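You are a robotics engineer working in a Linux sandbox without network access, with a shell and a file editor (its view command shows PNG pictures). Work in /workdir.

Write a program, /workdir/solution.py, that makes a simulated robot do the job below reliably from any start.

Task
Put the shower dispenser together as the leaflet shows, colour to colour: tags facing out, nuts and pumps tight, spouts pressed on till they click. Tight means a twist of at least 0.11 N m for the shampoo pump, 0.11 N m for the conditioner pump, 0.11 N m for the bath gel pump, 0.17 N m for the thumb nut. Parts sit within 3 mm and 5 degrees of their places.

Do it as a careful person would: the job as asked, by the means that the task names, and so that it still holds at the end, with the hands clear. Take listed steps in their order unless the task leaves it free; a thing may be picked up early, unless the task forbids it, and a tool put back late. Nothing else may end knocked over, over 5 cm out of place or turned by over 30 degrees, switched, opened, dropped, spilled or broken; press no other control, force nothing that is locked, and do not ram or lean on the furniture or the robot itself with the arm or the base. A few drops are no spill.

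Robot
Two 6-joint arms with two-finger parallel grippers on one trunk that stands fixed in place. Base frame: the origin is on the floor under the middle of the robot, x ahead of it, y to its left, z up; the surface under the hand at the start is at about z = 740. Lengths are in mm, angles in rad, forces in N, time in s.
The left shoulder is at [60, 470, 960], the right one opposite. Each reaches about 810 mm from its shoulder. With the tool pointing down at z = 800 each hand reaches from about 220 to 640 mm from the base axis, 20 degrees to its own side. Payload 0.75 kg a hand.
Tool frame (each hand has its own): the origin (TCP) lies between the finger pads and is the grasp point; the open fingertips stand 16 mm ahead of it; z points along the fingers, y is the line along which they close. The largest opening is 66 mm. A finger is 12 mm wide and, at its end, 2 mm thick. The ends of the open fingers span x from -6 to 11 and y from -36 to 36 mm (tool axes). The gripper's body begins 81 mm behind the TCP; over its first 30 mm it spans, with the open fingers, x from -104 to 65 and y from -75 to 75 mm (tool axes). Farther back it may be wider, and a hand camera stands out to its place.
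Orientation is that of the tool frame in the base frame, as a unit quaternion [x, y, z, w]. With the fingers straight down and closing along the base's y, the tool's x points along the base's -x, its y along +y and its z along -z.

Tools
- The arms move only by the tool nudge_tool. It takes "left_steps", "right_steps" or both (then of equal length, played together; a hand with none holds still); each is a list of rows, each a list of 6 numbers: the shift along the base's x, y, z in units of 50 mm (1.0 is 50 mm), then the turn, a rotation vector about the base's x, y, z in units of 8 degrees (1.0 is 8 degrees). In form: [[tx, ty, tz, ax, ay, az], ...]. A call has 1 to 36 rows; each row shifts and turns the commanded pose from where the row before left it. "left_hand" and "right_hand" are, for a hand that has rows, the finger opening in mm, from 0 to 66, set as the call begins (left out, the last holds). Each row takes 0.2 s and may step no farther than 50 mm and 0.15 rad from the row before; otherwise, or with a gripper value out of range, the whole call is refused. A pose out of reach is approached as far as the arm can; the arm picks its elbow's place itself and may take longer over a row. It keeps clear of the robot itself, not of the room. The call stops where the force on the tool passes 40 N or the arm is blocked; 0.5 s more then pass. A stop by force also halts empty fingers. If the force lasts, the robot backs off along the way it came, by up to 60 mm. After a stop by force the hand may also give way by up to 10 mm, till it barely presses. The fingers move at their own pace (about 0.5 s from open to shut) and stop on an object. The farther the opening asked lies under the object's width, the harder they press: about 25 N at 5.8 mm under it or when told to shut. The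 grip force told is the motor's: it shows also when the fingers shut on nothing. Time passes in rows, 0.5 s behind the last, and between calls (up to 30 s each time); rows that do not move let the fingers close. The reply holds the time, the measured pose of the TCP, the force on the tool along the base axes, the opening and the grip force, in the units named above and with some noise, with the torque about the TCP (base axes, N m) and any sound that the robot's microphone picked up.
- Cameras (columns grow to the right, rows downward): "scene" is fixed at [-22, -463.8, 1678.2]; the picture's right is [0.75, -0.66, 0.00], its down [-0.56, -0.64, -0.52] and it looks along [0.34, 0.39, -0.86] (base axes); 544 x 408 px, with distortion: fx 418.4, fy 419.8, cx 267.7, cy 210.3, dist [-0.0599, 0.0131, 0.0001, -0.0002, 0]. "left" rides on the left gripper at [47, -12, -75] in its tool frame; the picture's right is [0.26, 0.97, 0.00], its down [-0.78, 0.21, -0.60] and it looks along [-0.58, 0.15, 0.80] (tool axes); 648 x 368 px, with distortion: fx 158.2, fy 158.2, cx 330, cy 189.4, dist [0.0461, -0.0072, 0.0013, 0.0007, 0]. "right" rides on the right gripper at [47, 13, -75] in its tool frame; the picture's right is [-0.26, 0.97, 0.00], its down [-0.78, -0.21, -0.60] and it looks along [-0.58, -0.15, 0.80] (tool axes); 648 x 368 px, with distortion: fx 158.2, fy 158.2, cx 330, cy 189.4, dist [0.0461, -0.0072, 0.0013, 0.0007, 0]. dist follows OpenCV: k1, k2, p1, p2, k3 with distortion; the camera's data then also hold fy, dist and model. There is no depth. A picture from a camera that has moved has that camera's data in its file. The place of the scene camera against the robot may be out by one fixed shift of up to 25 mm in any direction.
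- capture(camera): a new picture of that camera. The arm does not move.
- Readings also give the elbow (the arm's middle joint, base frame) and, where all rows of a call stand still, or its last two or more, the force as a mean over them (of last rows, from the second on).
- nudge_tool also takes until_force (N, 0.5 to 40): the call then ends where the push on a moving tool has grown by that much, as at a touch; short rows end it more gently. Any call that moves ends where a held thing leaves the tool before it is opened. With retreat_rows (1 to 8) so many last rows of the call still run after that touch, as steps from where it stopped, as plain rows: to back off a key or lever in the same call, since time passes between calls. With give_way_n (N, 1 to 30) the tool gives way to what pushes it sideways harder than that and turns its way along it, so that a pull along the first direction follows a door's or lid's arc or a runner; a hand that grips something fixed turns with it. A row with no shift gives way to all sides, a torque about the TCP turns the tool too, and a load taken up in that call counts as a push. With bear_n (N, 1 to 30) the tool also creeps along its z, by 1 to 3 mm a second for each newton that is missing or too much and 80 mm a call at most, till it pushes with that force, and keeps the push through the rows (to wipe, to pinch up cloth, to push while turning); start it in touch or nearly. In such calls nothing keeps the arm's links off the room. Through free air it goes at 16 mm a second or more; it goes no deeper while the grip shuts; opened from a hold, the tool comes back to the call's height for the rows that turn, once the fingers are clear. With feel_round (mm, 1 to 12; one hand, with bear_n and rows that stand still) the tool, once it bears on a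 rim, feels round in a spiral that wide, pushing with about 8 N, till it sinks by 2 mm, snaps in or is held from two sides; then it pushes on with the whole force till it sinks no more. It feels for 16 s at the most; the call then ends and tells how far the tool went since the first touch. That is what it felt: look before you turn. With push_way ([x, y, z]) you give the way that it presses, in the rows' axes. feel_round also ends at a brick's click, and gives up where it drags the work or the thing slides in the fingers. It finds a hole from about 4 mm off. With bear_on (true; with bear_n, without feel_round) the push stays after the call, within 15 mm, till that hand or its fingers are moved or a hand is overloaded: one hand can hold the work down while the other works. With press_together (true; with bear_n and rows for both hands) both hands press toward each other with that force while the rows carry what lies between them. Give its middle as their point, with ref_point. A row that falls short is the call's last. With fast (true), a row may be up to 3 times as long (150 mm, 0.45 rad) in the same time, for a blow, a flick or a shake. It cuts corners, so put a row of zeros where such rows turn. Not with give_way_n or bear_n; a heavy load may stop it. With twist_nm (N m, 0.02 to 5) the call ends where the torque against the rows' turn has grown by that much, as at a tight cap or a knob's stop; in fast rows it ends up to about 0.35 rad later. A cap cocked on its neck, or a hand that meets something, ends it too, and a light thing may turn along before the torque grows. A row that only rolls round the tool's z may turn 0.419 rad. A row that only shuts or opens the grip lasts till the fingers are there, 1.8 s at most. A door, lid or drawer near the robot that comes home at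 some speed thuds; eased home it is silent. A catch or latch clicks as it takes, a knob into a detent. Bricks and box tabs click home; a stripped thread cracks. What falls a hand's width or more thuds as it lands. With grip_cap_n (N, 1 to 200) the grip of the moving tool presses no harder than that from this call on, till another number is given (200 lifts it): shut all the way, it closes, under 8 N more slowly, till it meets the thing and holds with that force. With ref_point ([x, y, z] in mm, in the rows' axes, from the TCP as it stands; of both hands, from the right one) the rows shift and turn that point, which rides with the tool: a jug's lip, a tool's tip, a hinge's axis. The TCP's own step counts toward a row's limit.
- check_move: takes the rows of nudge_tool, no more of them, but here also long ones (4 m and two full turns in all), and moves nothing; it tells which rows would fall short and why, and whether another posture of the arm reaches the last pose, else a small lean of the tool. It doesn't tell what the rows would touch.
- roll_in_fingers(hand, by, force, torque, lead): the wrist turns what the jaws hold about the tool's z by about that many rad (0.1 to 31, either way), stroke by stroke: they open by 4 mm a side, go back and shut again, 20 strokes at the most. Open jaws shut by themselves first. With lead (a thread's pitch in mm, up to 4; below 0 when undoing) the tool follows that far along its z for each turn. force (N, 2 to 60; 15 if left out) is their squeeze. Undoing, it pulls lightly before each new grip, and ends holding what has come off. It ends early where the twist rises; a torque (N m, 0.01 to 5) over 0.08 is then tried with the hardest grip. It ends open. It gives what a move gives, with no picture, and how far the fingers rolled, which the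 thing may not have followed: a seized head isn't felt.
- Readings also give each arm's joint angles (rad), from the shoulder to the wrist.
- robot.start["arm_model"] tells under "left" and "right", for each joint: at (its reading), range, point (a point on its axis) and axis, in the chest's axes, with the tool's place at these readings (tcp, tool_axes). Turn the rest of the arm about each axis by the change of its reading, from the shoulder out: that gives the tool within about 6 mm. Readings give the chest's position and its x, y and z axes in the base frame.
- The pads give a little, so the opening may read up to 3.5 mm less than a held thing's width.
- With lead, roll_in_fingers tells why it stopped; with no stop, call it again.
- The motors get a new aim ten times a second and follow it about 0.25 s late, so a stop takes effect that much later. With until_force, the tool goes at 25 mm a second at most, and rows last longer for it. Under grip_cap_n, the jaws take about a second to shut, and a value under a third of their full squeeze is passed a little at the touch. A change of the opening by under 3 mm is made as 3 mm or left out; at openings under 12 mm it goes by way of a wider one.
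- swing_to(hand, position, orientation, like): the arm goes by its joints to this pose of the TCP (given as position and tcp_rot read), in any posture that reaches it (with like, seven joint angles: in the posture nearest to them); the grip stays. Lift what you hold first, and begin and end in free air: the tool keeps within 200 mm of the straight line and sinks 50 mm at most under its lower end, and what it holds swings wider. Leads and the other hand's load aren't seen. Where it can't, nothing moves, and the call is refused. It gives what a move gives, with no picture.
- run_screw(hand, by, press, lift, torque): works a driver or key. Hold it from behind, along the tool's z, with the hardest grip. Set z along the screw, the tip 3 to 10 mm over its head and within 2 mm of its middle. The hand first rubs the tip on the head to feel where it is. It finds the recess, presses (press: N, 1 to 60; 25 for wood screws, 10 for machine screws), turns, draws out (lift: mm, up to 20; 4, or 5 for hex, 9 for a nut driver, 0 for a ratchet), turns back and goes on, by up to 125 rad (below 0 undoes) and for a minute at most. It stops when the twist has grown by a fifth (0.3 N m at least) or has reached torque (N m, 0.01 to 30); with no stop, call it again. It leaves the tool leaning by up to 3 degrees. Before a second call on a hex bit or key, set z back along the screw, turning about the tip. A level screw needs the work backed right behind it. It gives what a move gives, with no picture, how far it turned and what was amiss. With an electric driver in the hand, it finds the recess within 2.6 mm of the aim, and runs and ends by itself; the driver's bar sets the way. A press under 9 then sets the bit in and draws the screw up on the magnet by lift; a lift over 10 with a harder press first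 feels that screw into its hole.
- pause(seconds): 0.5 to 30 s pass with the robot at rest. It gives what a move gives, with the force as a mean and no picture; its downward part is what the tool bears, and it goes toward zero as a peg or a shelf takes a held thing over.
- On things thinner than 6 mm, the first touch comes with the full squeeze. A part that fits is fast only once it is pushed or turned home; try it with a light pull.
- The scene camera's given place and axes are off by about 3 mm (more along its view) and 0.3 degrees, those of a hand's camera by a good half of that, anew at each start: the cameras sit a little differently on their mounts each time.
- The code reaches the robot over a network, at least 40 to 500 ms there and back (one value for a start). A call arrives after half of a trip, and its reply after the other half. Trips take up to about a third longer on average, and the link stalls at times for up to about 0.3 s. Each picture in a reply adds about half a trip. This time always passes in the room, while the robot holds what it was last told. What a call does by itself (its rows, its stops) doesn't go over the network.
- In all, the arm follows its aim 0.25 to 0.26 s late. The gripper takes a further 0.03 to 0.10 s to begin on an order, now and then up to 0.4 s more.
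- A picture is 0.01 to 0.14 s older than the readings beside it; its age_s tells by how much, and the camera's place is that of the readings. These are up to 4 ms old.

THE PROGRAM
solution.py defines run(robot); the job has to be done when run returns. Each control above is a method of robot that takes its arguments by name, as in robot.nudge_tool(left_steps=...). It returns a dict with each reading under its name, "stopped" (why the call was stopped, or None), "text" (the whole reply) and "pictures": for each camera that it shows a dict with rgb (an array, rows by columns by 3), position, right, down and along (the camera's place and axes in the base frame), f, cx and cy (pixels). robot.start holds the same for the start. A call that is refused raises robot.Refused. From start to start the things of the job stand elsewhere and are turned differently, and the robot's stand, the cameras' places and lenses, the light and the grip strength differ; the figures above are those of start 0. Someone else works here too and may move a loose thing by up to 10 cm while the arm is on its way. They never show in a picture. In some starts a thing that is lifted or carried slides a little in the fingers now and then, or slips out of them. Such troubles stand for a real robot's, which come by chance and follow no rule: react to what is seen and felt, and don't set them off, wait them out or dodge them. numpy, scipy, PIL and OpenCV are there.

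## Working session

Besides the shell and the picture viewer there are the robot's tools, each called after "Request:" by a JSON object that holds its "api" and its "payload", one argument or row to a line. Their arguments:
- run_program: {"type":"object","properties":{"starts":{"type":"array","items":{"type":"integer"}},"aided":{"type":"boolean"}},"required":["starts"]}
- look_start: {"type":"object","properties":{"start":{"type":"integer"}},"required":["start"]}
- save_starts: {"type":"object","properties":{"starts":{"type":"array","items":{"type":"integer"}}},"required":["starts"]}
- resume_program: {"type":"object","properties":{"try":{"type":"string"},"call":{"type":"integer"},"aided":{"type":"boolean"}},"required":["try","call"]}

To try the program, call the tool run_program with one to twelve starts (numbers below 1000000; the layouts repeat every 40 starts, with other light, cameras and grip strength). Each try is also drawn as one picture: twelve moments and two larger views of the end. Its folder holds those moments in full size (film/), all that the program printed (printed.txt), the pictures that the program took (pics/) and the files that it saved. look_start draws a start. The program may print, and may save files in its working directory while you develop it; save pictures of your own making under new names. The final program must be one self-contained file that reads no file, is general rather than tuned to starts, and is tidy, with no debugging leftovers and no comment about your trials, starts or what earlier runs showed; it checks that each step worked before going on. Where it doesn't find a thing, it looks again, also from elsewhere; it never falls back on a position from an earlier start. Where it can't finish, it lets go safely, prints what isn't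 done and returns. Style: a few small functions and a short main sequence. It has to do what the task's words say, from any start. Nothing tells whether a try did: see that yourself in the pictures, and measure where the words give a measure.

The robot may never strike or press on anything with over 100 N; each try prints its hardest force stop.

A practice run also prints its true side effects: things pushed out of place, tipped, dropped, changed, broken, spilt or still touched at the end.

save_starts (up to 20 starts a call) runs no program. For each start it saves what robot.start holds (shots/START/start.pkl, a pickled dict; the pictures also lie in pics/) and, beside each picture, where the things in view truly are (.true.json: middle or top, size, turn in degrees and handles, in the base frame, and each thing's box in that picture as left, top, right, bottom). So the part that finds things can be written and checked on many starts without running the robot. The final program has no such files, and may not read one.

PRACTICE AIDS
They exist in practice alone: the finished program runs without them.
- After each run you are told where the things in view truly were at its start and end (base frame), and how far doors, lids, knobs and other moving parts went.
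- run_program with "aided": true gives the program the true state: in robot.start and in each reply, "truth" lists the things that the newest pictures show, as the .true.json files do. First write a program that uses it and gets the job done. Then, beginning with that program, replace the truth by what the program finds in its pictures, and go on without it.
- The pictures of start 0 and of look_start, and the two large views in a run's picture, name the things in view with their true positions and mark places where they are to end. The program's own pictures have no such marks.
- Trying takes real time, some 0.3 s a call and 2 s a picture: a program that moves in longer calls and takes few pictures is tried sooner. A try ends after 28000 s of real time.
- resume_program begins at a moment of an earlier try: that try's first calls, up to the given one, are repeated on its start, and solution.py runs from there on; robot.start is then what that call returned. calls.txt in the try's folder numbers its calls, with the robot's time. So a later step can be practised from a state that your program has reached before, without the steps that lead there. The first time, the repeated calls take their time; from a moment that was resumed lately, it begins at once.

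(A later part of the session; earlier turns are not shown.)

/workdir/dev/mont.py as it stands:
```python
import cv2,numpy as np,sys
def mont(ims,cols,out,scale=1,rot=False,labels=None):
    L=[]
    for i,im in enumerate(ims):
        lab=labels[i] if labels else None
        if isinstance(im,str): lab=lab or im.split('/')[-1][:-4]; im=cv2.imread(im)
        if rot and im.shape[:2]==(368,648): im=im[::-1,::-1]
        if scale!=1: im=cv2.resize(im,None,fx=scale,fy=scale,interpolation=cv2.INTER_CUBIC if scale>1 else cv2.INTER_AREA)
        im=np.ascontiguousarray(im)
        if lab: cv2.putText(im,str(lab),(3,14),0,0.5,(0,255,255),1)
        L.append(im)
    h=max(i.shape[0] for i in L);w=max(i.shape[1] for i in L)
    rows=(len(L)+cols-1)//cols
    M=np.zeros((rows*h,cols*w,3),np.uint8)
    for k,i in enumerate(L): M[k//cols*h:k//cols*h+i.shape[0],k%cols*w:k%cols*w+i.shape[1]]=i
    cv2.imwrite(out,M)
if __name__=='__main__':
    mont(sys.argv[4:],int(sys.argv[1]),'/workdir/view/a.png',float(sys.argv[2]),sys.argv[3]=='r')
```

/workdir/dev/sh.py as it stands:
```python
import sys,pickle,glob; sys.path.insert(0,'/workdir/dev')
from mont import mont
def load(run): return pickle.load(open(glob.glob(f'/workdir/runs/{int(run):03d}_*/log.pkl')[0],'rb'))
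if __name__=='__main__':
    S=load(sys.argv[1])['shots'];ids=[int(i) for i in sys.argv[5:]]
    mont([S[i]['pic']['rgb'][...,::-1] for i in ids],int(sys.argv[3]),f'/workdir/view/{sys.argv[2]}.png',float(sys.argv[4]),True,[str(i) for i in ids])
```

View /workdir/view/a.png

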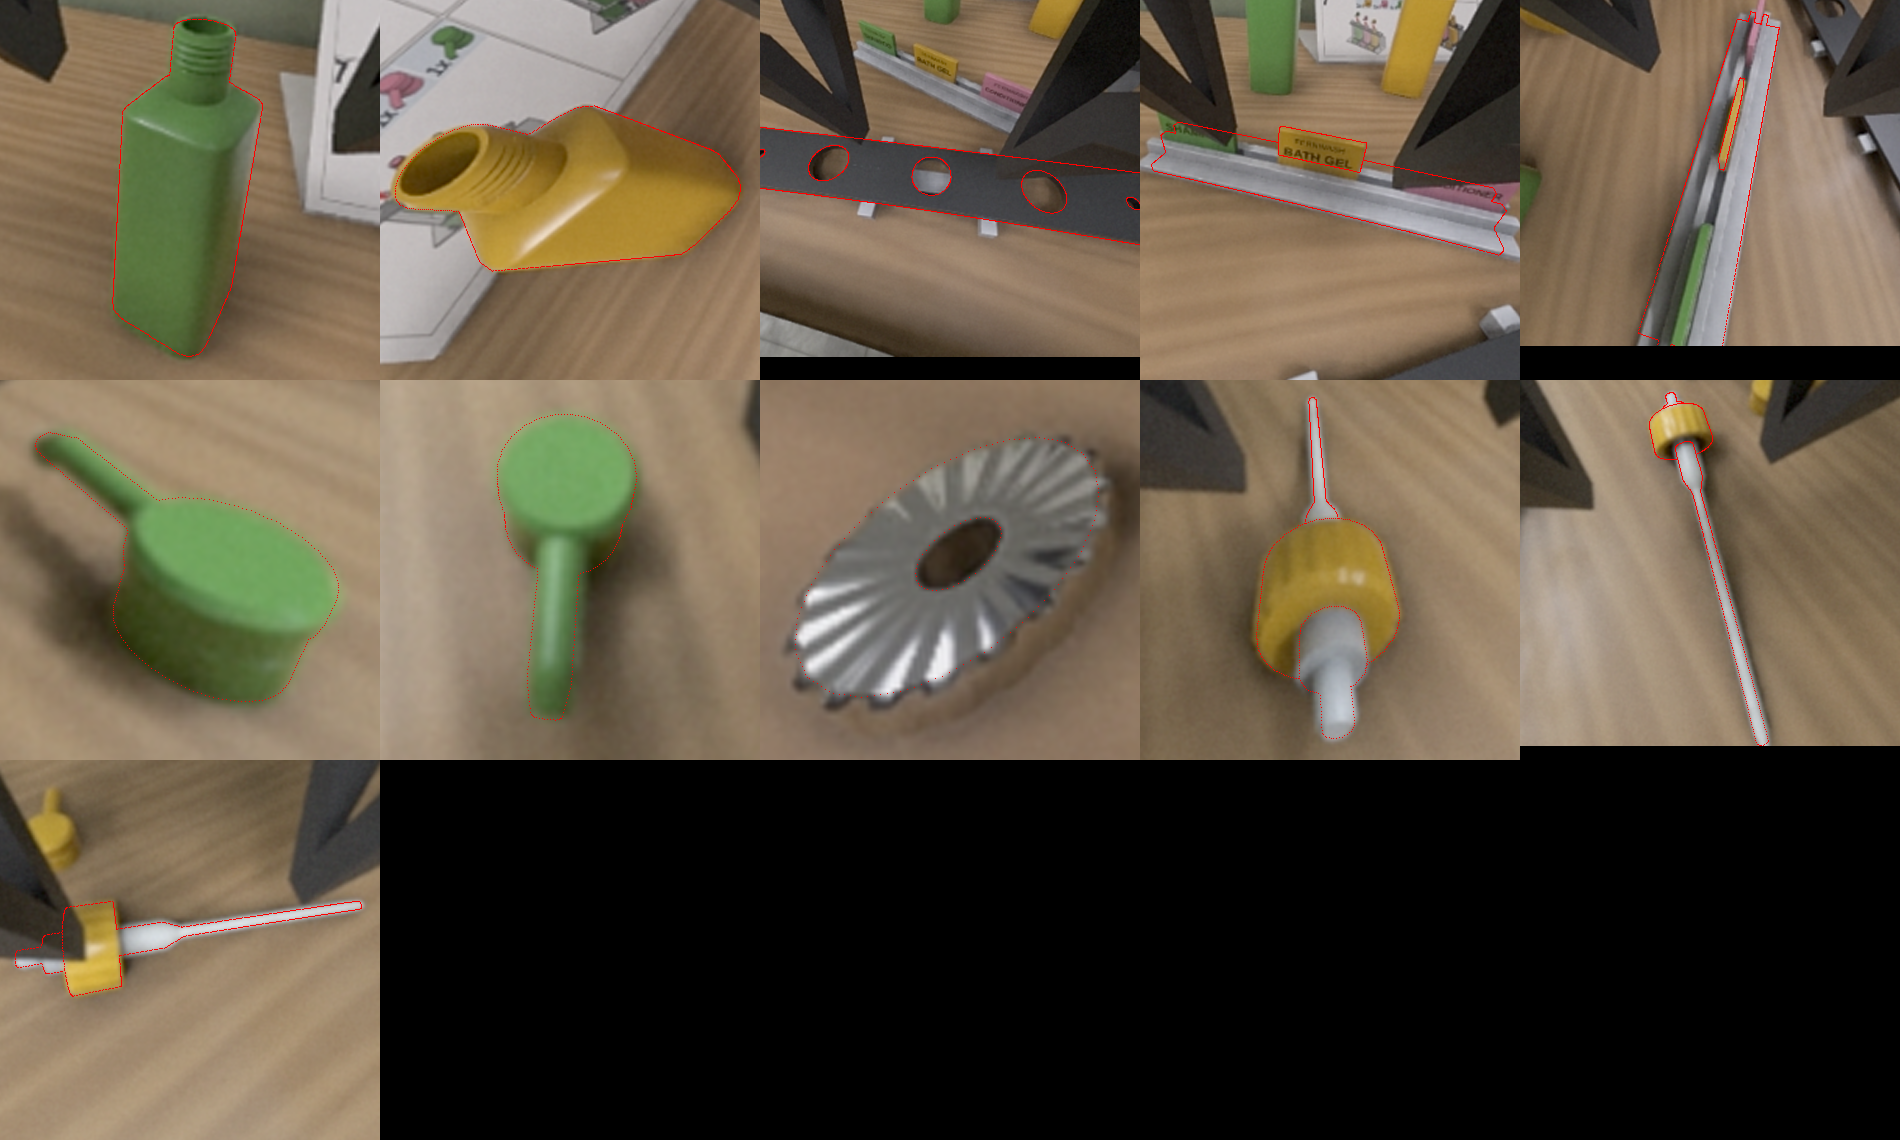

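```bash
cd /workdir; ls; ls dev runs view | head -120; cat dev/kin.py
```

```text
dev
pics
runs
shots
solution.py
start0
view
dev:
__pycache__
cal.pkl
cal1.py
cal2.py
cam.py
cams5.pkl
fing.py
fing2.py
g_h.py
g_holder.py
g_holder2.py
g_holder3.py
hm.py
holder.pkl
holder2.pkl
kin.py
lag.py
layout.py
mont.py
parts.py
parts2.py
sh.py
survey.py
vis.py

runs:
002_start1
004_start0
005_start3
006_start44
006_start50
006_start71
007_start50
008_start43
008_start50
009_start50

view:
a.png
b.png
lay.png
sc0.png
sc1.png
import numpy as np, pickle, time
from scipy.spatial.transform import Rotation as Rot
SIDE={'left':-1,'right':1}
def rv(v): return Rot.from_rotvec(v).as_matrix()
def vr(R): return Rot.from_matrix(R).as_rotvec()
def Rx(a): c,s=np.cos(a),np.sin(a); return np.array([[1,0,0],[0,c,-s],[0,s,c]])
def Ry(a): c,s=np.cos(a),np.sin(a); return np.array([[c,0,s],[0,1,0],[-s,0,c]])
def Rz(a): c,s=np.cos(a),np.sin(a); return np.array([[c,-s,0],[s,c,0],[0,0,1]])
def T(p=(0,0,0),R=np.eye(3)):
    M=np.eye(4);M[:3,:3]=R;M[:3,3]=p;return M
inv=np.linalg.inv
def shoulder(h): return np.array([60,-470.*SIDE[h],960])
UP=np.hypot(59.55,300);OFF=np.arctan2(59.55,300);FORE=300.;HAND=199.8
LO=np.array([-3.054,-1.815,0.035,-3.054,-1.83,-3.054]);HI=np.array([3.054,1.2217,3.107,3.054,2.199,3.054])
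def fk(h,q,full=False):
    R1=Rz(q[0]);e=shoulder(h)+R1@Ry(q[1]+OFF)@[0,0,UP]
    R3=R1@Ry(q[1]+q[2]);w=e+R3@[0,0,FORE]
    R4=R3@Rz(q[3]);R=R4@Ry(q[4])@Rz(q[5])
    M=T(w+R[:,2]*HAND,R)
    if full: return M,np.array([shoulder(h),shoulder(h),e,w,w,w]),np.array([[0,0,1],R1[:,1],R1[:,1],R3[:,2],R4[:,1],R[:,2]])
    return M
def ik(h,M):
    w=M[:3,3]-M[:3,2]*HAND-shoulder(h)
    q0=np.arctan2(w[1],w[0]);d=np.linalg.norm(w)
    c=(d*d-UP*UP-FORE*FORE)/(2*UP*FORE)
    if abs(c)>1: return None
    b=np.arccos(c)
    q1=np.arctan2(np.hypot(w[0],w[1]),w[2])-np.arctan2(FORE*np.sin(b),UP+FORE*c)-OFF
    q2=b+OFF
    W=(Rz(q0)@Ry(q1+q2)).T@M[:3,:3]
    return np.array([q0,q1,q2,np.arctan2(W[1,2],W[0,2]),np.arccos(np.clip(W[2,2],-1,1)),np.arctan2(W[2,1],-W[2,0])])
def joints(r,h):
    q=np.delete(np.array(r[h+'_joint angles']),2);q[[0,3,5]]*=SIDE[h];return q
def read(r,h): return T(r[h+'_position'],Rot.from_quat(r[h+'_tcp_rot']).as_matrix())
def camT(p):
    u,_,v=np.linalg.svd(np.array([p['right'],p['down'],p['along']],float).T)
    return T(p['position'],u@v)
def down(yaw=0,lean=0,way=None):
    """tool pointing down, camera looking toward azimuth yaw; tool z leaning by lean toward azimuth way"""
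    way=yaw if way is None else way
    return Rz(way)@Ry(-lean)@Rz(yaw-way)@Ry(np.pi)
class Rig:
    def __init__(s,robot):
        s.robot=robot;s.r=robot.start;s.cmd={h:read(s.r,h) for h in SIDE};s.log=[];s.shots=[]
    def rows(s,h,poses):
        out=[]
        for M in poses:
            c=s.cmd[h];out.append([*((M[:3,3]-c[:3,3])/50),*(np.degrees(vr(M[:3,:3]@c[:3,:3].T))/8)]);s.cmd[h]=M
        return [[float(x) for x in r] for r in out]
    def play(s,h,poses,**kw):
        for i in range(0,len(poses),36):
            s.r=s.robot.nudge_tool(**{h+'_steps':s.rows(h,poses[i:i+36])},**kw)
            s.log.append(dict(h=h,cmd=s.cmd[h].copy(),r={k:v for k,v in s.r.items() if k not in('pictures',)}))
            if s.r['stopped']: print('STOP',s.r['stopped']);break
        return s.r
    def ok(s,h,M):
        q=ik(h,M);return q is not None and (q>LO+.03).all() and (q<HI-.03).all() and q[2]>OFF+0.2
    def goj(s,h,M,**kw):
        if not s.ok(h,M): print('unreachable',h,M[:3,3].round(),ik(h,M));return False
        a,b=ik(h,s.cmd[h]),ik(h,M)
        for n in range(1,200):
            P=[fk(h,a+(b-a)*t) for t in np.linspace(0,1,n+1)]
            if all(np.linalg.norm(x[:3,3]-y[:3,3])<40 and np.linalg.norm(vr(x[:3,:3]@y[:3,:3].T))<.14 for x,y in zip(P,P[1:])): break
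        s.play(h,P[1:],**kw);return True
    def gol(s,h,M,step=30,**kw):
        c=s.cmd[h];d=M[:3,3]-c[:3,3];w=vr(M[:3,:3]@c[:3,:3].T)
        n=int(max(np.linalg.norm(d)/step,np.linalg.norm(w)/.14))+1
        return s.play(h,[T(c[:3,3]+d*t,rv(w*t)@c[:3,:3]) for t in np.arange(1,n+1)/n],**kw)
    def shot(s,cam,tag=''):
        c=s.robot.capture(camera=cam);p=c['pictures'][cam]
        s.shots.append(dict(cam=cam,tag=tag,pic=p,r={k:v for k,v in s.r.items() if k!='pictures'},cmd={h:m.copy() for h,m in s.cmd.items()},truth=c.get('truth')))
        return p
    def save(s): pickle.dump(dict(log=s.log,shots=s.shots),open('log.pkl','wb'))
def jac(h,q):
    M,P,A=fk(h,q,True);return np.r_[np.cross(A,M[:3,3]-P).T,A.T]
def fused(r,h):
    q=joints(r,h);M=fk(h,q);A=read(r,h);w=np.array([10,10,10,700,700,700.])
    e=np.r_[A[:3,3]-M[:3,3],vr(A[:3,:3]@M[:3,:3].T)]*w;J=jac(h,q)*w[:,None]
    return q+np.linalg.solve(J.T@J+np.eye(6)*1500**2,J.T@e)
```

```bash
cd /workdir; cat dev/vis.py; cat dev/hm.py; cat dev/parts2.py; cat dev/fing2.py
```

```text
import numpy as np,cv2
from scipy.spatial import ConvexHull
from kin import *
def unit(v): return v/np.linalg.norm(v,axis=-1,keepdims=True)
def act(M,P): return np.asarray(P)@M[:3,:3].T+M[:3,3]
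def twist(x): return T(x[:3],rv(x[3:]))
def box(x0,x1,y0,y1,z0,z1): return np.array([(x,y,z) for x in(x0,x1) for y in(y0,y1) for z in(z0,z1)],float)
def lathe(prof,at=(0,0),n=24):
    a=np.arange(n)*2*np.pi/n
    return np.vstack([np.c_[at[0]+r*np.cos(a),at[1]+r*np.sin(a),np.full(n,z)] for r,z in prof])
class Model:
    def __init__(s,pieces,step=2.0):
        s.V=np.vstack([p for _,p in pieces]);s.mats=[m for m,_ in pieces];planes=[];s.first=[];rows=[];o=0
        for k,(m,p) in enumerate(pieces):
            h=ConvexHull(p);s.first.append(sum(map(len,planes)));planes.append(np.unique(h.equations.round(4)+0.,axis=0))
            for f,nb in enumerate(h.neighbors):
                for j,g in enumerate(nb):
                    if g>f and h.equations[f,:3]@h.equations[g,:3]<.9995:
                        a,b=np.delete(h.simplices[f],j);n=max(1,round(np.linalg.norm(p[a]-p[b])/step))
                        rows+=[(a+o,b+o,(i+.5)/n,k,*h.equations[f],*h.equations[g]) for i in range(n)]
            o+=len(p)
        r=np.array(rows);s.a,s.b,s.t,s.k=r[:,0].astype(int),r[:,1].astype(int),r[:,2:3],r[:,3].astype(int);s.f1,s.f2=r[:,4:8],r[:,8:12]
        s.planes=np.vstack(planes);s.P=s.points(s.V);s.tan=unit(s.V[s.b]-s.V[s.a]);s.mat=np.array(s.mats+['none'])
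    def points(s,V): return V[s.a]*(1-s.t)+V[s.b]*s.t
    def cast(s,eye,D):
        den=D@s.planes[:,:3].T;den[den==0]=1e-12;t=-(s.planes[:,:3]@eye+s.planes[:,3])/den
        tin=np.maximum.reduceat(np.where(den<0,t,0),s.first,1);tout=np.minimum.reduceat(np.where(den>0,t,np.inf),s.first,1)
        tin[tin>tout]=np.inf;k=tin.argmin(1);d=tin.min(1)
        return d,np.where(np.isfinite(d),k,-1)
    def outline(s,eye,gap=0.004):
        e=np.r_[eye,1];i=np.flatnonzero((s.f1@e)*(s.f2@e)<0);V=s.P[i]-eye;L=np.linalg.norm(V,axis=1);V=V/L[:,None]
        out=unit(np.cross(s.tan[i],V));out*=np.sign(np.sum(out*(s.f1[i,:3]+s.f2[i,:3]),1))[:,None]
        d0,k0=s.cast(eye,V-out*3e-4);d1,k1=s.cast(eye,V+out*3e-4);d2,k2=s.cast(eye,V+out*gap*3)
        own=s.mat[s.k[i]]
        ok=(s.mat[k0]==own)&((k0==s.k[i])|(d0>L-1))&(s.mat[k1]!=own)&(s.mat[k2]==s.mat[k1])&(d1>L-1.5)
        return i[ok],out[ok],own[ok],s.mat[k1][ok]
GAM=[2.2]
class Shot:
    def __init__(s,pic,mask=None):
        s.rgb=pic['rgb'].astype(np.float32);s.f=np.array([pic['f'],pic['fy']]);s.c=np.array([pic['cx'],pic['cy']])-.5;s.d=pic['dist'];s.read=camT(pic)
        s.free=np.ones(s.rgb.shape[:2],np.float32) if mask is None else mask.astype(np.float32)
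        s.soft=cv2.GaussianBlur(s.rgb,(0,0),0.6);s.lin=cv2.GaussianBlur((s.rgb/255)**GAM[0]*255,(0,0),0.6)
    def px(s,C):
        z=np.maximum(C[...,2],1e-3);x,y=C[...,0]/z,C[...,1]/z;r=np.minimum(x*x+y*y,6.5);k1,k2,p1,p2=s.d[:4];g=1+k1*r+k2*r*r
        return np.clip(np.stack([x*g+2*p1*x*y+p2*(r+2*x*x),y*g+p1*(r+2*y*y)+2*p2*x*y],-1)*s.f+s.c,-9e3,9e3)
    def at(s,img,uv): return cv2.remap(img,uv.astype(np.float32),None,cv2.INTER_LINEAR)
def feat(c,m,other='none'):
    r,g,b=c[...,0],c[...,1],c[...,2];S=r+g+b+15;Sm=S.mean(-1,keepdims=True)
    if m in('black','hole'): return -S/Sm
    if m=='post': return np.cumsum(np.linalg.norm(np.gradient(c,axis=1),axis=2),1)/-Sm
    if m=='white': return b/Sm*3
    if m in('steel','plate'): return (b-r)/S*3
    if m=='green': return (g-r)/S*2
    if m=='pink': return (r+b-2*g)/S*2
    if m=='yellow': return (r+g-2*b)/S
def edges(shot,model,M,reach,use=None):
    """M: model in camera frame"""
    i,out,own,other=model.outline(inv(M)[:3,3])
    C=act(M,model.P[i]);uv=shot.px(C);t=unit(shot.px(C+model.tan[i]@M[:3,:3].T*.1)-uv+1e-12);n=np.c_[t[:,1],-t[:,0]]
    n*=np.sign(np.sum(n*(shot.px(C+out@M[:3,:3].T*.1)-uv),1))[:,None]
    ok=(C[:,2]>15)&(shot.at(shot.free,uv[None])[0]>.99)
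    if use is not None: ok&=np.isin(own,use)
    i,uv,n,own,other=i[ok],uv[ok],n[ok],own[ok],other[ok]
    _,u=np.unique(np.c_[(uv/1.5).round(),np.sign(n.round())],axis=0,return_index=True);i,uv,n,own,other=i[u],uv[u],n[u],own[u],other[u]
    if not len(i): return i,uv,n,np.zeros(0),np.zeros(0)
    ss=np.arange(-reach-1.5,reach+1.6,.5);pts=uv[:,None]+n[:,None]*ss[:,None]
    tt=np.c_[-n[:,1],n[:,0]][:,None]
    c=(shot.at(shot.soft,pts)+shot.at(shot.soft,pts+tt*.8)+shot.at(shot.soft,pts-tt*.8))/3
    F=np.zeros(c.shape[:2])
    for m in set(own): F[own==m]=feat(c[own==m],m)
    drop=F[:,:-4]-F[:,4:];l=(shot.at(shot.lin,pts)+shot.at(shot.lin,pts+tt*.8)+shot.at(shot.lin,pts-tt*.8))/3;G=np.linalg.norm(l[:,1:-3]-l[:,3:-1]+l[:,:-4]-l[:,4:],axis=2);s2=ss[2:-2]
    peak=(G[:,1:-1]>=G[:,:-2])&(G[:,1:-1]>G[:,2:])&(shot.at(shot.free,pts[:,3:-3])>.99)
    sc=np.where(peak,np.minimum(drop[:,1:-1],.6),0)*np.exp(-.5*(s2[1:-1]/reach)**2);j=sc.argmax(1);r=np.arange(len(j))
    a,b,d=G[r,j],G[r,j+1],G[r,j+2];off=s2[j+1]+.25*(a-d)/np.minimum(a-2*b+d,-1e-6)
    w=np.clip((sc[r,j]-.04)/.12,0,1)
    return i,uv+n*np.where(w>0,off,0)[:,None],n,w,np.where(w>0,off,9)
def fit(shot,model,M,reaches=(10,8,6,4,3,2,2),sig=(10,10,10,.06,.06,.06),use=None):
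    x=np.zeros(6);W=np.diag(1/np.array(sig)**2)
    for reach in reaches:
        i,tg,n,w,off=edges(shot,model,M@twist(x),reach,use)
        if len(i)<10: return M,0,0,9
        res=lambda x:np.sum((shot.px(act(M@twist(x),model.P[i]))-tg)*n,1)
        for it in range(4):
            r=res(x);J=np.array([(res(x+e*1e-4)-r)/1e-4 for e in np.eye(6)]).T
            ww=w/(1+(r/(reach*(.5 if it<2 else .25)))**2)
            x=x-np.linalg.solve(J.T@(J*ww[:,None])/reach**2+W,J.T@(ww*r)/reach**2+W@x)
    r=res(x);good=(w>0)&(abs(r)<1)
    return M@twist(x),good.mean(),len(i),np.sqrt(np.mean(r[good]**2))
def draw(shot,items,scale=2,gamma=.7):
    im=cv2.resize((255*(shot.rgb[...,::-1]/255)**gamma).astype(np.uint8),None,fx=scale,fy=scale,interpolation=cv2.INTER_CUBIC)
    for model,M in items:
        i,*_=model.outline(inv(M)[:3,3],0.0002);C=act(M,model.P[i])
        for u,v in (shot.px(C[C[:,2]>10])+.5)*scale:
            if 0<=u<im.shape[1] and 0<=v<im.shape[0]: im[int(v),int(u)]=(0,0,255)
    return im
def finger_mask(rgbs):
    g=np.array([cv2.GaussianBlur(r,(0,0),1).astype(float) for r in rgbs]);sat=np.percentile(g[...,0]-g[...,2],75,axis=0);br=np.percentile(g.mean(3),60,axis=0)
    m=((sat>14)&(br>45)).astype(np.uint8);m[:2]=m[-2:]=0;m[:,:2]=m[:,-2:]=0
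    return cv2.erode(m,np.ones((7,7)))
def refine_geometry(build,par,views,free,use=None,step=2.0,reaches=(4,3,2,2,2),sig=None):
    """views: list of [shot,M]"""
    par=dict(par);nv=len(views);nf=len(free);M0=[v[1].copy() for v in views]
    for reach in reaches:
        m=Model(build(**par),step);dP=[]
        for k in free:
            dP.append((m.points(np.vstack([p for _,p in build(**{**par,k:par[k]+.01})]))-m.P))
        A=np.eye(nf+6*nv)*1e-2;b=np.zeros(nf+6*nv);rs=[]
        for v,(shot,M) in enumerate(views):
            i,tg,n,w,off=edges(shot,m,M,reach,use)
            res=lambda M,P:np.sum((shot.px(act(M,P))-tg)*n,1)
            r=res(M,m.P[i]);J=np.array([(res(M,m.P[i]+d[i])-r)/.01 for d in dP]+[(res(M@twist(e*1e-4),m.P[i])-r)/1e-4 for e in np.eye(6)]).T
            for j,k in enumerate(free):
                if k[0]=='_':
                    C=act(M,m.P[i]);xy=C[:,:2]/C[:,2:];r2=(xy**2).sum(1)
                    J[:,j]={'_f':np.sum(xy*n,1),'_cx':n[:,0],'_cy':n[:,1],'_k':np.sum(xy*n,1)*r2*.158}[k]
            ww=w/(1+(r/(reach*.3))**2);ix=np.r_[np.arange(nf),nf+6*v+np.arange(6)].astype(int)
            A[np.ix_(ix,ix)]+=J.T@(J*ww[:,None]);b[ix]+=J.T@(ww*r);rs+=list(r[w>0])
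            if sig is not None:
                D=inv(M0[v])@M;W=1/np.array(sig)**2;A[ix[nf:],ix[nf:]]+=W;b[ix[nf:]]+=W*np.r_[D[:3,3],vr(D[:3,:3])]
        x=-np.linalg.solve(A,b)
        for j,k in enumerate(free): par[k]+=x[j]
        for j,k in enumerate(free):
            for sh,_ in views:
                if k=='_f': sh.f=sh.f+x[j]
                if k=='_cx': sh.c=sh.c+[x[j],0]
                if k=='_cy': sh.c=sh.c+[0,x[j]]
                if k=='_k': sh.d=sh.d+np.array([x[j]*.001,0,0,0,0])
        for v in range(nv): views[v][1]=views[v][1]@twist(x[nf+6*v:nf+6*v+6])
    sd=np.sqrt(np.diag(np.linalg.inv(A)))[:nf]*.4
    print('median |r|',np.median(np.abs(rs)).round(3),len(rs),' '.join(f'{k}={par[k]:.2f}({e:.2f})' for k,e in zip(free,sd)))
    return par
from vis import *
def holder(bt=6,yf=-54.2,yb=54.4,hx=144.2,wh=83.8,pitch=75,py=6,pi=23.7,po=26.7,ph=25.6,cy=-45,ci=3,co=6,cx0=20.2,cx1=25.6,cx2=28.7,ch=20,sx=128,sy=6,pr=6.5,pz=120,sr=3,sz=138,**_):
    P=[('steel',box(-hx,hx,yf,yb,bt-.3,bt)),('steel',box(-hx,hx,yb-2.5,yb,bt,wh))]
    for x in(-pitch,0,pitch):
        for s in(-1,1):
            P+=[('black',box(x-po,x+po,py+s*pi,py+s*po,bt,ph)),('black',box(x+s*pi,x+s*po,py-po,py+po,bt,ph)),('black',box(x+s*cx1,x+s*cx2,cy-co,cy+co,bt,ch))]
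            P+=[('black',box(x+s*cx0,x+s*cx2,cy+t*ci,cy+t*co,bt,ch)) for t in(-1,1)]
    for s in(-1,1): P+=[('post',lathe([(pr,bt),(pr,pz)],(s*sx,sy),16)),('stud',lathe([(sr,pz),(sr,sz)],(s*sx,sy),12))]
    return P
def tpose(t): return T([*t['centre'][:2],740],Rz(np.radians(t['yaw'])))
from hm import *
from mont import mont
from sh import load
np.set_printoptions(precision=2,suppress=True,linewidth=170)
S=load(5)['shots'];C,TH,mask=pickle.load(open('cams5.pkl','rb'));tiles=[]
def rsq(h,r,z,n=3):
    return np.array([((h-r)*sx+r*np.cos(a)*sx,(h-r)*sy+r*np.sin(a)*sy,z) for sx in(1,-1) for sy in(1,-1) for a in np.linspace(0,np.pi/2,n+1)])
def job(build,par,free,pose,ids,use=None,show=2,sig=(1,1,.7,.01,.01,.02),reaches=(6,5,4,3,2,2,1.5)):
    m=Model(build(**par),1.2);views=[]
    for i in ids:
        sh=Shot(S[i]['pic'],mask[S[i]['cam']]);M,q,n,rms=fit(sh,m,inv(C[i])@pose,sig=np.array(sig),use=use,reaches=(5,3));views.append([sh,inv(C[i])@pose])
    par=refine_geometry(build,par,views,free.split(),use,1.2,reaches,np.array(sig)/3)
    m=Model(build(**par),.5)
    for sh,M in views[:show]:
        uv=sh.px(act(M,m.V));c=np.clip((uv.min(0)+uv.max(0))/2,[0,0],[647,367]);r=min(max(np.ptp(uv,axis=0))/2+8,150);sc=190/r
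        im=draw(sh,[(m,M)],sc);im=cv2.copyMakeBorder(im,200,200,200,200,0);x,y=(c*sc).astype(int)+200;tiles.append(im[y-190:y+190,x-190:x+190][::-1,::-1])
    print([ (C[i]@M)[:3,3].round(1).tolist() for i,(sh,M) in zip(ids,views)])
def bottle(c): return lambda h,r,z0,z1,z2,nr,top,h2:[(c,np.r_[rsq(h-1.5,r,0),rsq(h,r,z0),rsq(h,r,z1),rsq(h2,h2*.8,z2)]),(c,lathe([(nr,z2),(nr,top)]))]
for c,n,ids in(('green','shampoo refill',[24,12,23,13,14,17,22,25]),('yellow','bath gel refill',[7,11,12,23,24,6,10])):
    job(bottle(c),dict(h=23,r=6,z0=3,z1=108,z2=117,nr=12.5,top=138,h2=14),'h r z1 z2 nr top',tpose(TH[n]),ids,show=1)
def plate(hx,hy,z,R,r,p,sx): return [('plate',box(-hx,hx,-hy,hy,z-6,z))]+[('x',lathe([(R,z),(R,z+.1)],(x,0))) for x in(-p,0,p)]+[('hole',lathe([(r,z),(r,z+.1)],(x,0))) for x in(-sx,sx)]
def plate2(**k): return [(m if m!='x' else 'post',p) for m,p in plate(**k)]
job(plate2,dict(hx=142,hy=22,z=18,R=15,r=4,p=75,sx=128),'hx hy R r p sx',tpose(TH['lock plate']),[17,19,16,18,20,21,12,2,3],show=1)
def tag(hx,hy,top): return [('yellow',box(-hx,hx,-hy,hy,5,top)),('steel',box(-100,100,3.5,8,0,19)),('steel',box(-100,100,-8,-3.5,0,19)),('steel',box(-100,100,-20,20,0,5))]
job(tag,dict(hx=25,hy=2.5,top=39),'hx hy top',tpose(TH['bath gel tag']),[13,14,12,15,17,3],use=['yellow'],show=2)
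def spout(r0,r1,z1,top,nr,nz0,nz1,ny,ty,tz):
    ring=lambda y,z,r:np.array([(r*np.cos(a),y,z+r*np.sin(a)) for a in np.arange(8)*np.pi/4])
    return [('green',lathe([(r0,0),(r0,z1)])),('green',lathe([(r1,z1),(r1,top)])),('green',np.r_[ring(-10,nz0,nr),ring(-ny,nz1,nr)]),('green',np.r_[ring(-ny,nz1,nr),ring(-ty,tz,nr*.7)])]
job(spout,dict(r0=11,r1=12.5,z1=7,top=20,nr=3.5,nz0=15,nz1=14,ny=33,ty=38,tz=11),'r0 r1 z1 top nr nz0 nz1 ty tz',tpose(TH['shampoo spout'])@T([0,13,0]),[47,44,43,42],show=2)
def nut(r,top,hr): return [('steel',lathe([(r,top-.3),(r,top)])),('hole',lathe([(hr,top),(hr,top+.1)]))]
job(nut,dict(r=12,top=12,hr=3),'r hr',tpose(TH['thumb nut284.0']),[4,2,8,7,17],show=1)
def pump(cr,cz0,cz1,r1,z1,r2,top,br,bz,bz2,tr,bx,by):
    return [('yellow',lathe([(cr,cz0),(cr,cz1)])),('white',lathe([(r1,cz1),(r1,z1)],n=12)),('white',lathe([(r2,z1),(r2,top)],n=12)),('white',lathe([(br,cz0),(br,bz),(tr,bz2)],n=12)),('white',np.r_[lathe([(tr,bz2)],n=8),lathe([(tr,-73)],(bx,by),n=8)])]
t=TH['bath gel pump'];par=dict(cr=16.5,cz0=36,cz1=53,r1=7,z1=62,r2=4,top=73,br=7,bz=14,bz2=8,tr=3,bx=0,by=0);m=Model(pump(**par))
sh=Shot(S[45]['pic'],mask['right']);best=max(((fit(sh,m,inv(C[45])@T(t['centre'],Rz(a)@Ry(np.radians(83))),sig=(3,3,1,.05,.05,.01))[:2]) for a in np.arange(0,6.3,.15)),key=lambda r:r[1])
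job(pump,par,'cr cz0 cz1 r1 z1 r2 top br bz bz2 tr bx by',C[45]@best[0],[47,46,45,42,48],show=3,sig=(1,1,1,.02,.02,.001));print(C[45]@best[0])
mont(tiles,5,'/workdir/view/a.png')
from hm import *
from mont import mont
np.set_printoptions(precision=2,suppress=True,linewidth=170)
def fingers(w,xt0,xt1,zt,tt,g0,xk,zk,tk,g,xb,zb,cx,cz,cr,tb,bx0,bx1):
    P=[]
    for s in(-1,1):
        Y=lambda y:s*(w/2+y)
        P.append(('black',np.array([(xt0,Y(g0),zt),(xt1,Y(g0),zt),(xt0,Y(tt),zt),(xt1,Y(tt),zt),(xk,Y(g),zk),(xk,Y(tk),zk),(xb,Y(g),zb),(xb,Y(tb),zb)])))
        a=np.arange(16)*np.pi/8
        P.append(('black',np.array([(cx+cr*np.cos(b),Y(y),cz+cr*np.sin(b)) for b in a for y in(g,tb)])))
        P.append(('black',box(bx0,bx1,Y(g),Y(tb),-81,zb+1)))
    return P
par=dict(xt0=-4,xt1=7,zt=14,tt=1,g0=0,xk=21,zk=-45,tk=17,g=1,xb=-12,zb=-59,cx=20,cz=-57,cr=9,tb=20,bx0=-7,bx1=24)
free=[k for k in par if k not in('zk','tt')];G=[]
for st in(44,71,50):
    S=pickle.load(open(f'/workdir/runs/006_start{st}/log.pkl','rb'))['shots']
    for h in SIDE:
        F=[s for s in S if s['tag']=='finger' and s['cam']==h]+[s for s in S if s['tag']=='cal' and s['cam']==h][:3]
        Ms=[inv(read(s['r'],h))@camT(s['pic']) for s in F[:9]];mount=T(np.mean([m[:3,3] for m in Ms],0),Rot.from_matrix([m[:3,:3] for m in Ms]).mean().as_matrix())
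        mask=np.zeros((368,648));mask[3:-3,3:-3]=1
        G.append([st,h,mount,inv(mount),[(Shot(s['pic'],mask),s['r'][h+'_gripper_width']) for s in F]])
nf=len(free)
for reach in(25,20,15,10,8,6,4,3,2,2):
    A=np.eye(nf+36)*1e-1;b=np.zeros(nf+36);rs=[];cache={}
    for v,(st,h,mount,M,shots) in enumerate(G):
        ix=np.r_[np.arange(nf),nf+6*v+np.arange(6)]
        for sh,w in shots:
            w=round(w)
            if w not in cache:
                m=Model(fingers(w,**par),1);cache[w]=m,[m.points(np.vstack([p for _,p in fingers(w,**{**par,k:par[k]+.01})]))-m.P for k in free]
            m,dP=cache[w];i,tg,n,wt,off=edges(sh,m,M,reach)
            res=lambda M,P:np.sum((sh.px(act(M,P))-tg)*n,1)
            r=res(M,m.P[i]);J=np.array([(res(M,m.P[i]+d[i])-r)/.01 for d in dP]+[(res(M@twist(e*1e-4),m.P[i])-r)/1e-4 for e in np.eye(6)]).T
            ww=wt/(1+(r/(reach*.4))**2)/reach**2;A[np.ix_(ix,ix)]+=J.T@(J*ww[:,None]);b[ix]+=J.T@(ww*r);rs+=list(r[wt>0])
        D=mount@M;W=10/np.array([1.2]*3+[.002]*3)**2;A[ix[nf:],ix[nf:]]+=W;b[ix[nf:]]+=W*np.r_[D[:3,3],vr(D[:3,:3])]
    x=-np.linalg.solve(A,b)
    for j,k in enumerate(free): par[k]+=x[j]
    for v in range(6): G[v][3]=G[v][3]@twist(x[nf+6*v:nf+6*v+6])
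print(np.median(np.abs(rs)),{k:round(float(v),1) for k,v in par.items()})
for st,h,mount,M,_ in G: print(st,h,'given',mount[:3,3],'seen',inv(M)[:3,3],np.degrees(vr((mount@M)[:3,:3])))
mont([draw(G[v][4][k][0],[(Model(fingers(G[v][4][k][1],**par),.3),G[v][3])],1.4) for v,k in((5,0),(4,5))],2,'/workdir/view/a.png')
```

```bash
cd /workdir; cat dev/survey.py dev/mont.py dev/sh.py dev/cam.py; ls shots/3 shots/3/pics; python3 -c "
import json
d=json.load(open('shots/3/pics/000_scene.true.json'))
print(json.dumps(d)[:3000])"
```

```text
import json,pickle,numpy as np
def things(s):
    out={}
    for c in ('scene','left','right'):
        for t in json.load(open(f'/workdir/shots/{s}/pics/000_{c}.true.json'))['things']:
            out[(t['name'],tuple(t['centre']))]=t
    return list(out.values())
if __name__=='__main__':
  for s in range(40):
    d=pickle.load(open(f'/workdir/shots/{s}/start.pkl','rb'))
    T=things(s)
    h=[t for t in T if t['name']=='dispenser holder'][0]
    st=[t for t in T if t['name']=='pump stand']
    lp=[t for t in T if t['name']=='lock plate'][0]
    p=d['pictures']['scene']
    print(s,len(T),'H',h['centre'],h['size'],h['yaw'],'nuts',sum(t['name']=='thumb nut' for t in T),'cam',p['position'].round(),round(p['f']),'LP',lp['centre'],lp['yaw'],lp['tilt'])
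import cv2,numpy as np,sys
def mont(ims,cols,out,scale=1,rot=False,labels=None):
    L=[]
    for i,im in enumerate(ims):
        lab=labels[i] if labels else None
        if isinstance(im,str): lab=lab or im.split('/')[-1][:-4]; im=cv2.imread(im)
        if rot and im.shape[:2]==(368,648): im=im[::-1,::-1]
        if scale!=1: im=cv2.resize(im,None,fx=scale,fy=scale,interpolation=cv2.INTER_CUBIC if scale>1 else cv2.INTER_AREA)
        im=np.ascontiguousarray(im)
        if lab: cv2.putText(im,str(lab),(3,14),0,0.5,(0,255,255),1)
        L.append(im)
    h=max(i.shape[0] for i in L);w=max(i.shape[1] for i in L)
    rows=(len(L)+cols-1)//cols
    M=np.zeros((rows*h,cols*w,3),np.uint8)
    for k,i in enumerate(L): M[k//cols*h:k//cols*h+i.shape[0],k%cols*w:k%cols*w+i.shape[1]]=i
    cv2.imwrite(out,M)
if __name__=='__main__':
    mont(sys.argv[4:],int(sys.argv[1]),'/workdir/view/a.png',float(sys.argv[2]),sys.argv[3]=='r')
import sys,pickle,glob; sys.path.insert(0,'/workdir/dev')
from mont import mont
def load(run): return pickle.load(open(glob.glob(f'/workdir/runs/{int(run):03d}_*/log.pkl')[0],'rb'))
if __name__=='__main__':
    S=load(sys.argv[1])['shots'];ids=[int(i) for i in sys.argv[5:]]
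    mont([S[i]['pic']['rgb'][...,::-1] for i in ids],int(sys.argv[3]),f'/workdir/view/{sys.argv[2]}.png',float(sys.argv[4]),True,[str(i) for i in ids])
import numpy as np,cv2,pickle,json
def K(p): return np.array([[p['f'],0,p['cx']],[0,p['fy'],p['cy']],[0,0,1.]])
def RC(p): return np.array([p['right'],p['down'],p['along']],float).T
def ray(p,uv):
    n=cv2.undistortPointsIter(np.array(uv,float).reshape(-1,1,2),K(p),np.array(p['dist'],float),None,None,(3,50,1e-9)).reshape(-1,2)
    d=np.c_[n,np.ones(len(n))]@RC(p).T
    return d/np.linalg.norm(d,axis=1)[:,None]
def onz(p,uv,z):
    d=ray(p,uv);o=np.array(p['position'])
    return o+d*((z-o[2])/d[:,2])[:,None]
def proj(p,X):
    c=(np.atleast_2d(X)-np.array(p['position']))@RC(p)
    return cv2.projectPoints(c.astype(float),np.zeros(3),np.zeros(3),K(p),np.array(p['dist'],float))[0].reshape(-1,2)
def tri(obs):
    A=np.zeros((3,3));b=np.zeros(3)
    for p,uv in obs:
        d=ray(p,uv)[0];M=np.eye(3)-np.outer(d,d);A+=M;b+=M@np.array(p['position'])
    return np.linalg.solve(A,b)
def start(s): return pickle.load(open(f'/workdir/shots/{s}/start.pkl','rb'))
shots/3:
pics
start.pkl

shots/3/pics:
000_left.json
000_left.png
000_left.true.json
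000_right.json
000_right.png
000_right.true.json
000_scene.json
000_scene.png
000_scene.true.json
{"time_s": 0.0, "things": [{"name": "dispenser holder", "centre": [392.0, -30.0, 809.0], "size": [290.0, 110.0, 138.0], "yaw": -88.0, "tilt": 0, "foot_top_z": [740.0, 878.0], "box": [196, 207, 297, 254]}, {"name": "shampoo refill", "centre": [534.0, 307.0, 809.0], "size": [46.0, 46.0, 138.0], "yaw": -105.0, "tilt": 0, "foot_top_z": [740.0, 878.0], "box": [118, 167, 144, 195]}, {"name": "shampoo tag", "centre": [416.0, 359.0, 762.0], "size": [50.0, 5.0, 34.0], "yaw": -112.0, "tilt": 0, "foot_top_z": [745.0, 779.0], "box": [103, 217, 122, 228]}, {"name": "conditioner refill", "centre": [553.0, -21.0, 809.0], "size": [46.0, 46.0, 138.0], "yaw": 81.0, "tilt": 0, "foot_top_z": [740.0, 878.0], "box": [234, 161, 253, 190]}, {"name": "conditioner tag", "centre": [358.0, 215.0, 762.0], "size": [50.0, 5.0, 34.0], "yaw": -112.0, "tilt": 0, "foot_top_z": [745.0, 779.0]}, {"name": "bath gel refill", "centre": [528.0, 154.0, 809.0], "size": [46.0, 46.0, 138.0], "yaw": 64.0, "tilt": 0, "foot_top_z": [740.0, 878.0], "box": [171, 168, 195, 198]}, {"name": "bath gel tag", "centre": [387.0, 287.0, 762.0], "size": [50.0, 5.0, 34.0], "yaw": -112.0, "tilt": 0, "foot_top_z": [745.0, 779.0], "box": [127, 227, 142, 236]}, {"name": "lock plate", "centre": [276.0, 266.0, 755.0], "size": [284.0, 44.0, 6.0], "yaw": -85.0, "tilt": 0, "foot_top_z": [752.0, 758.0], "box": [102, 260, 190, 282]}, {"name": "shampoo pump", "centre": [554.0, -160.0, 751.0], "size": [33.0, 33.0, 146.0], "yaw": -162.0, "tilt": 83, "foot_top_z": [726.0, 776.0], "box": [268, 176, 314, 192]}, {"name": "shampoo spout", "centre": [314.0, -464.0, 750.0], "size": [25.0, 51.0, 20.0], "yaw": -21.0, "tilt": 0, "foot_top_z": [740.0, 760.0],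 "box": [388, 256, 407, 266]}, {"name": "conditioner pump", "centre": [320.0, -212.0, 754.0], "size": [33.0, 33.0, 146.0], "yaw": -38.0, "tilt": 87, "foot_top_z": [734.0, 774.0], "box": [289, 243, 331, 275]}, {"name": "conditioner spout", "centre": [601.0, -341.0, 750.0], "size": [25.0, 51.0, 20.0], "yaw": -151.0, "tilt": 0, "foot_top_z": [740.0, 760.0], "box": [344, 161, 359, 172]}, {"name": "bath gel pump", "centre": [399.0, -525.0, 751.0], "size": [33.0, 33.0, 146.0], "yaw": 158.0, "tilt": 83, "foot_top_z": [726.0, 776.0], "box": [394, 221, 423, 237]}, {"name": "bath gel spout", "centre": [494.0, -493.0, 750.0], "size": [25.0, 51.0, 20.0], "yaw": 67.0, "tilt": 0, "foot_top_z": [740.0, 760.0]}, {"name": "thumb nut", "centre": [284.0, 42.0, 746.0], "size": [25.0, 24.0, 12.0], "yaw": -151.0, "tilt": 0, "foot_top_z": [740.0, 752.0], "box": [216, 266, 225, 275]}, {"name": "thumb nut", "centre": [381.0, -224.0, 746.0], "size": [25.0, 24.0, 12.0], "yaw": -113.0, "tilt": 0, "foot_top_z": [740.0, 752.0], "box": [309, 234, 317, 243]}]}
```

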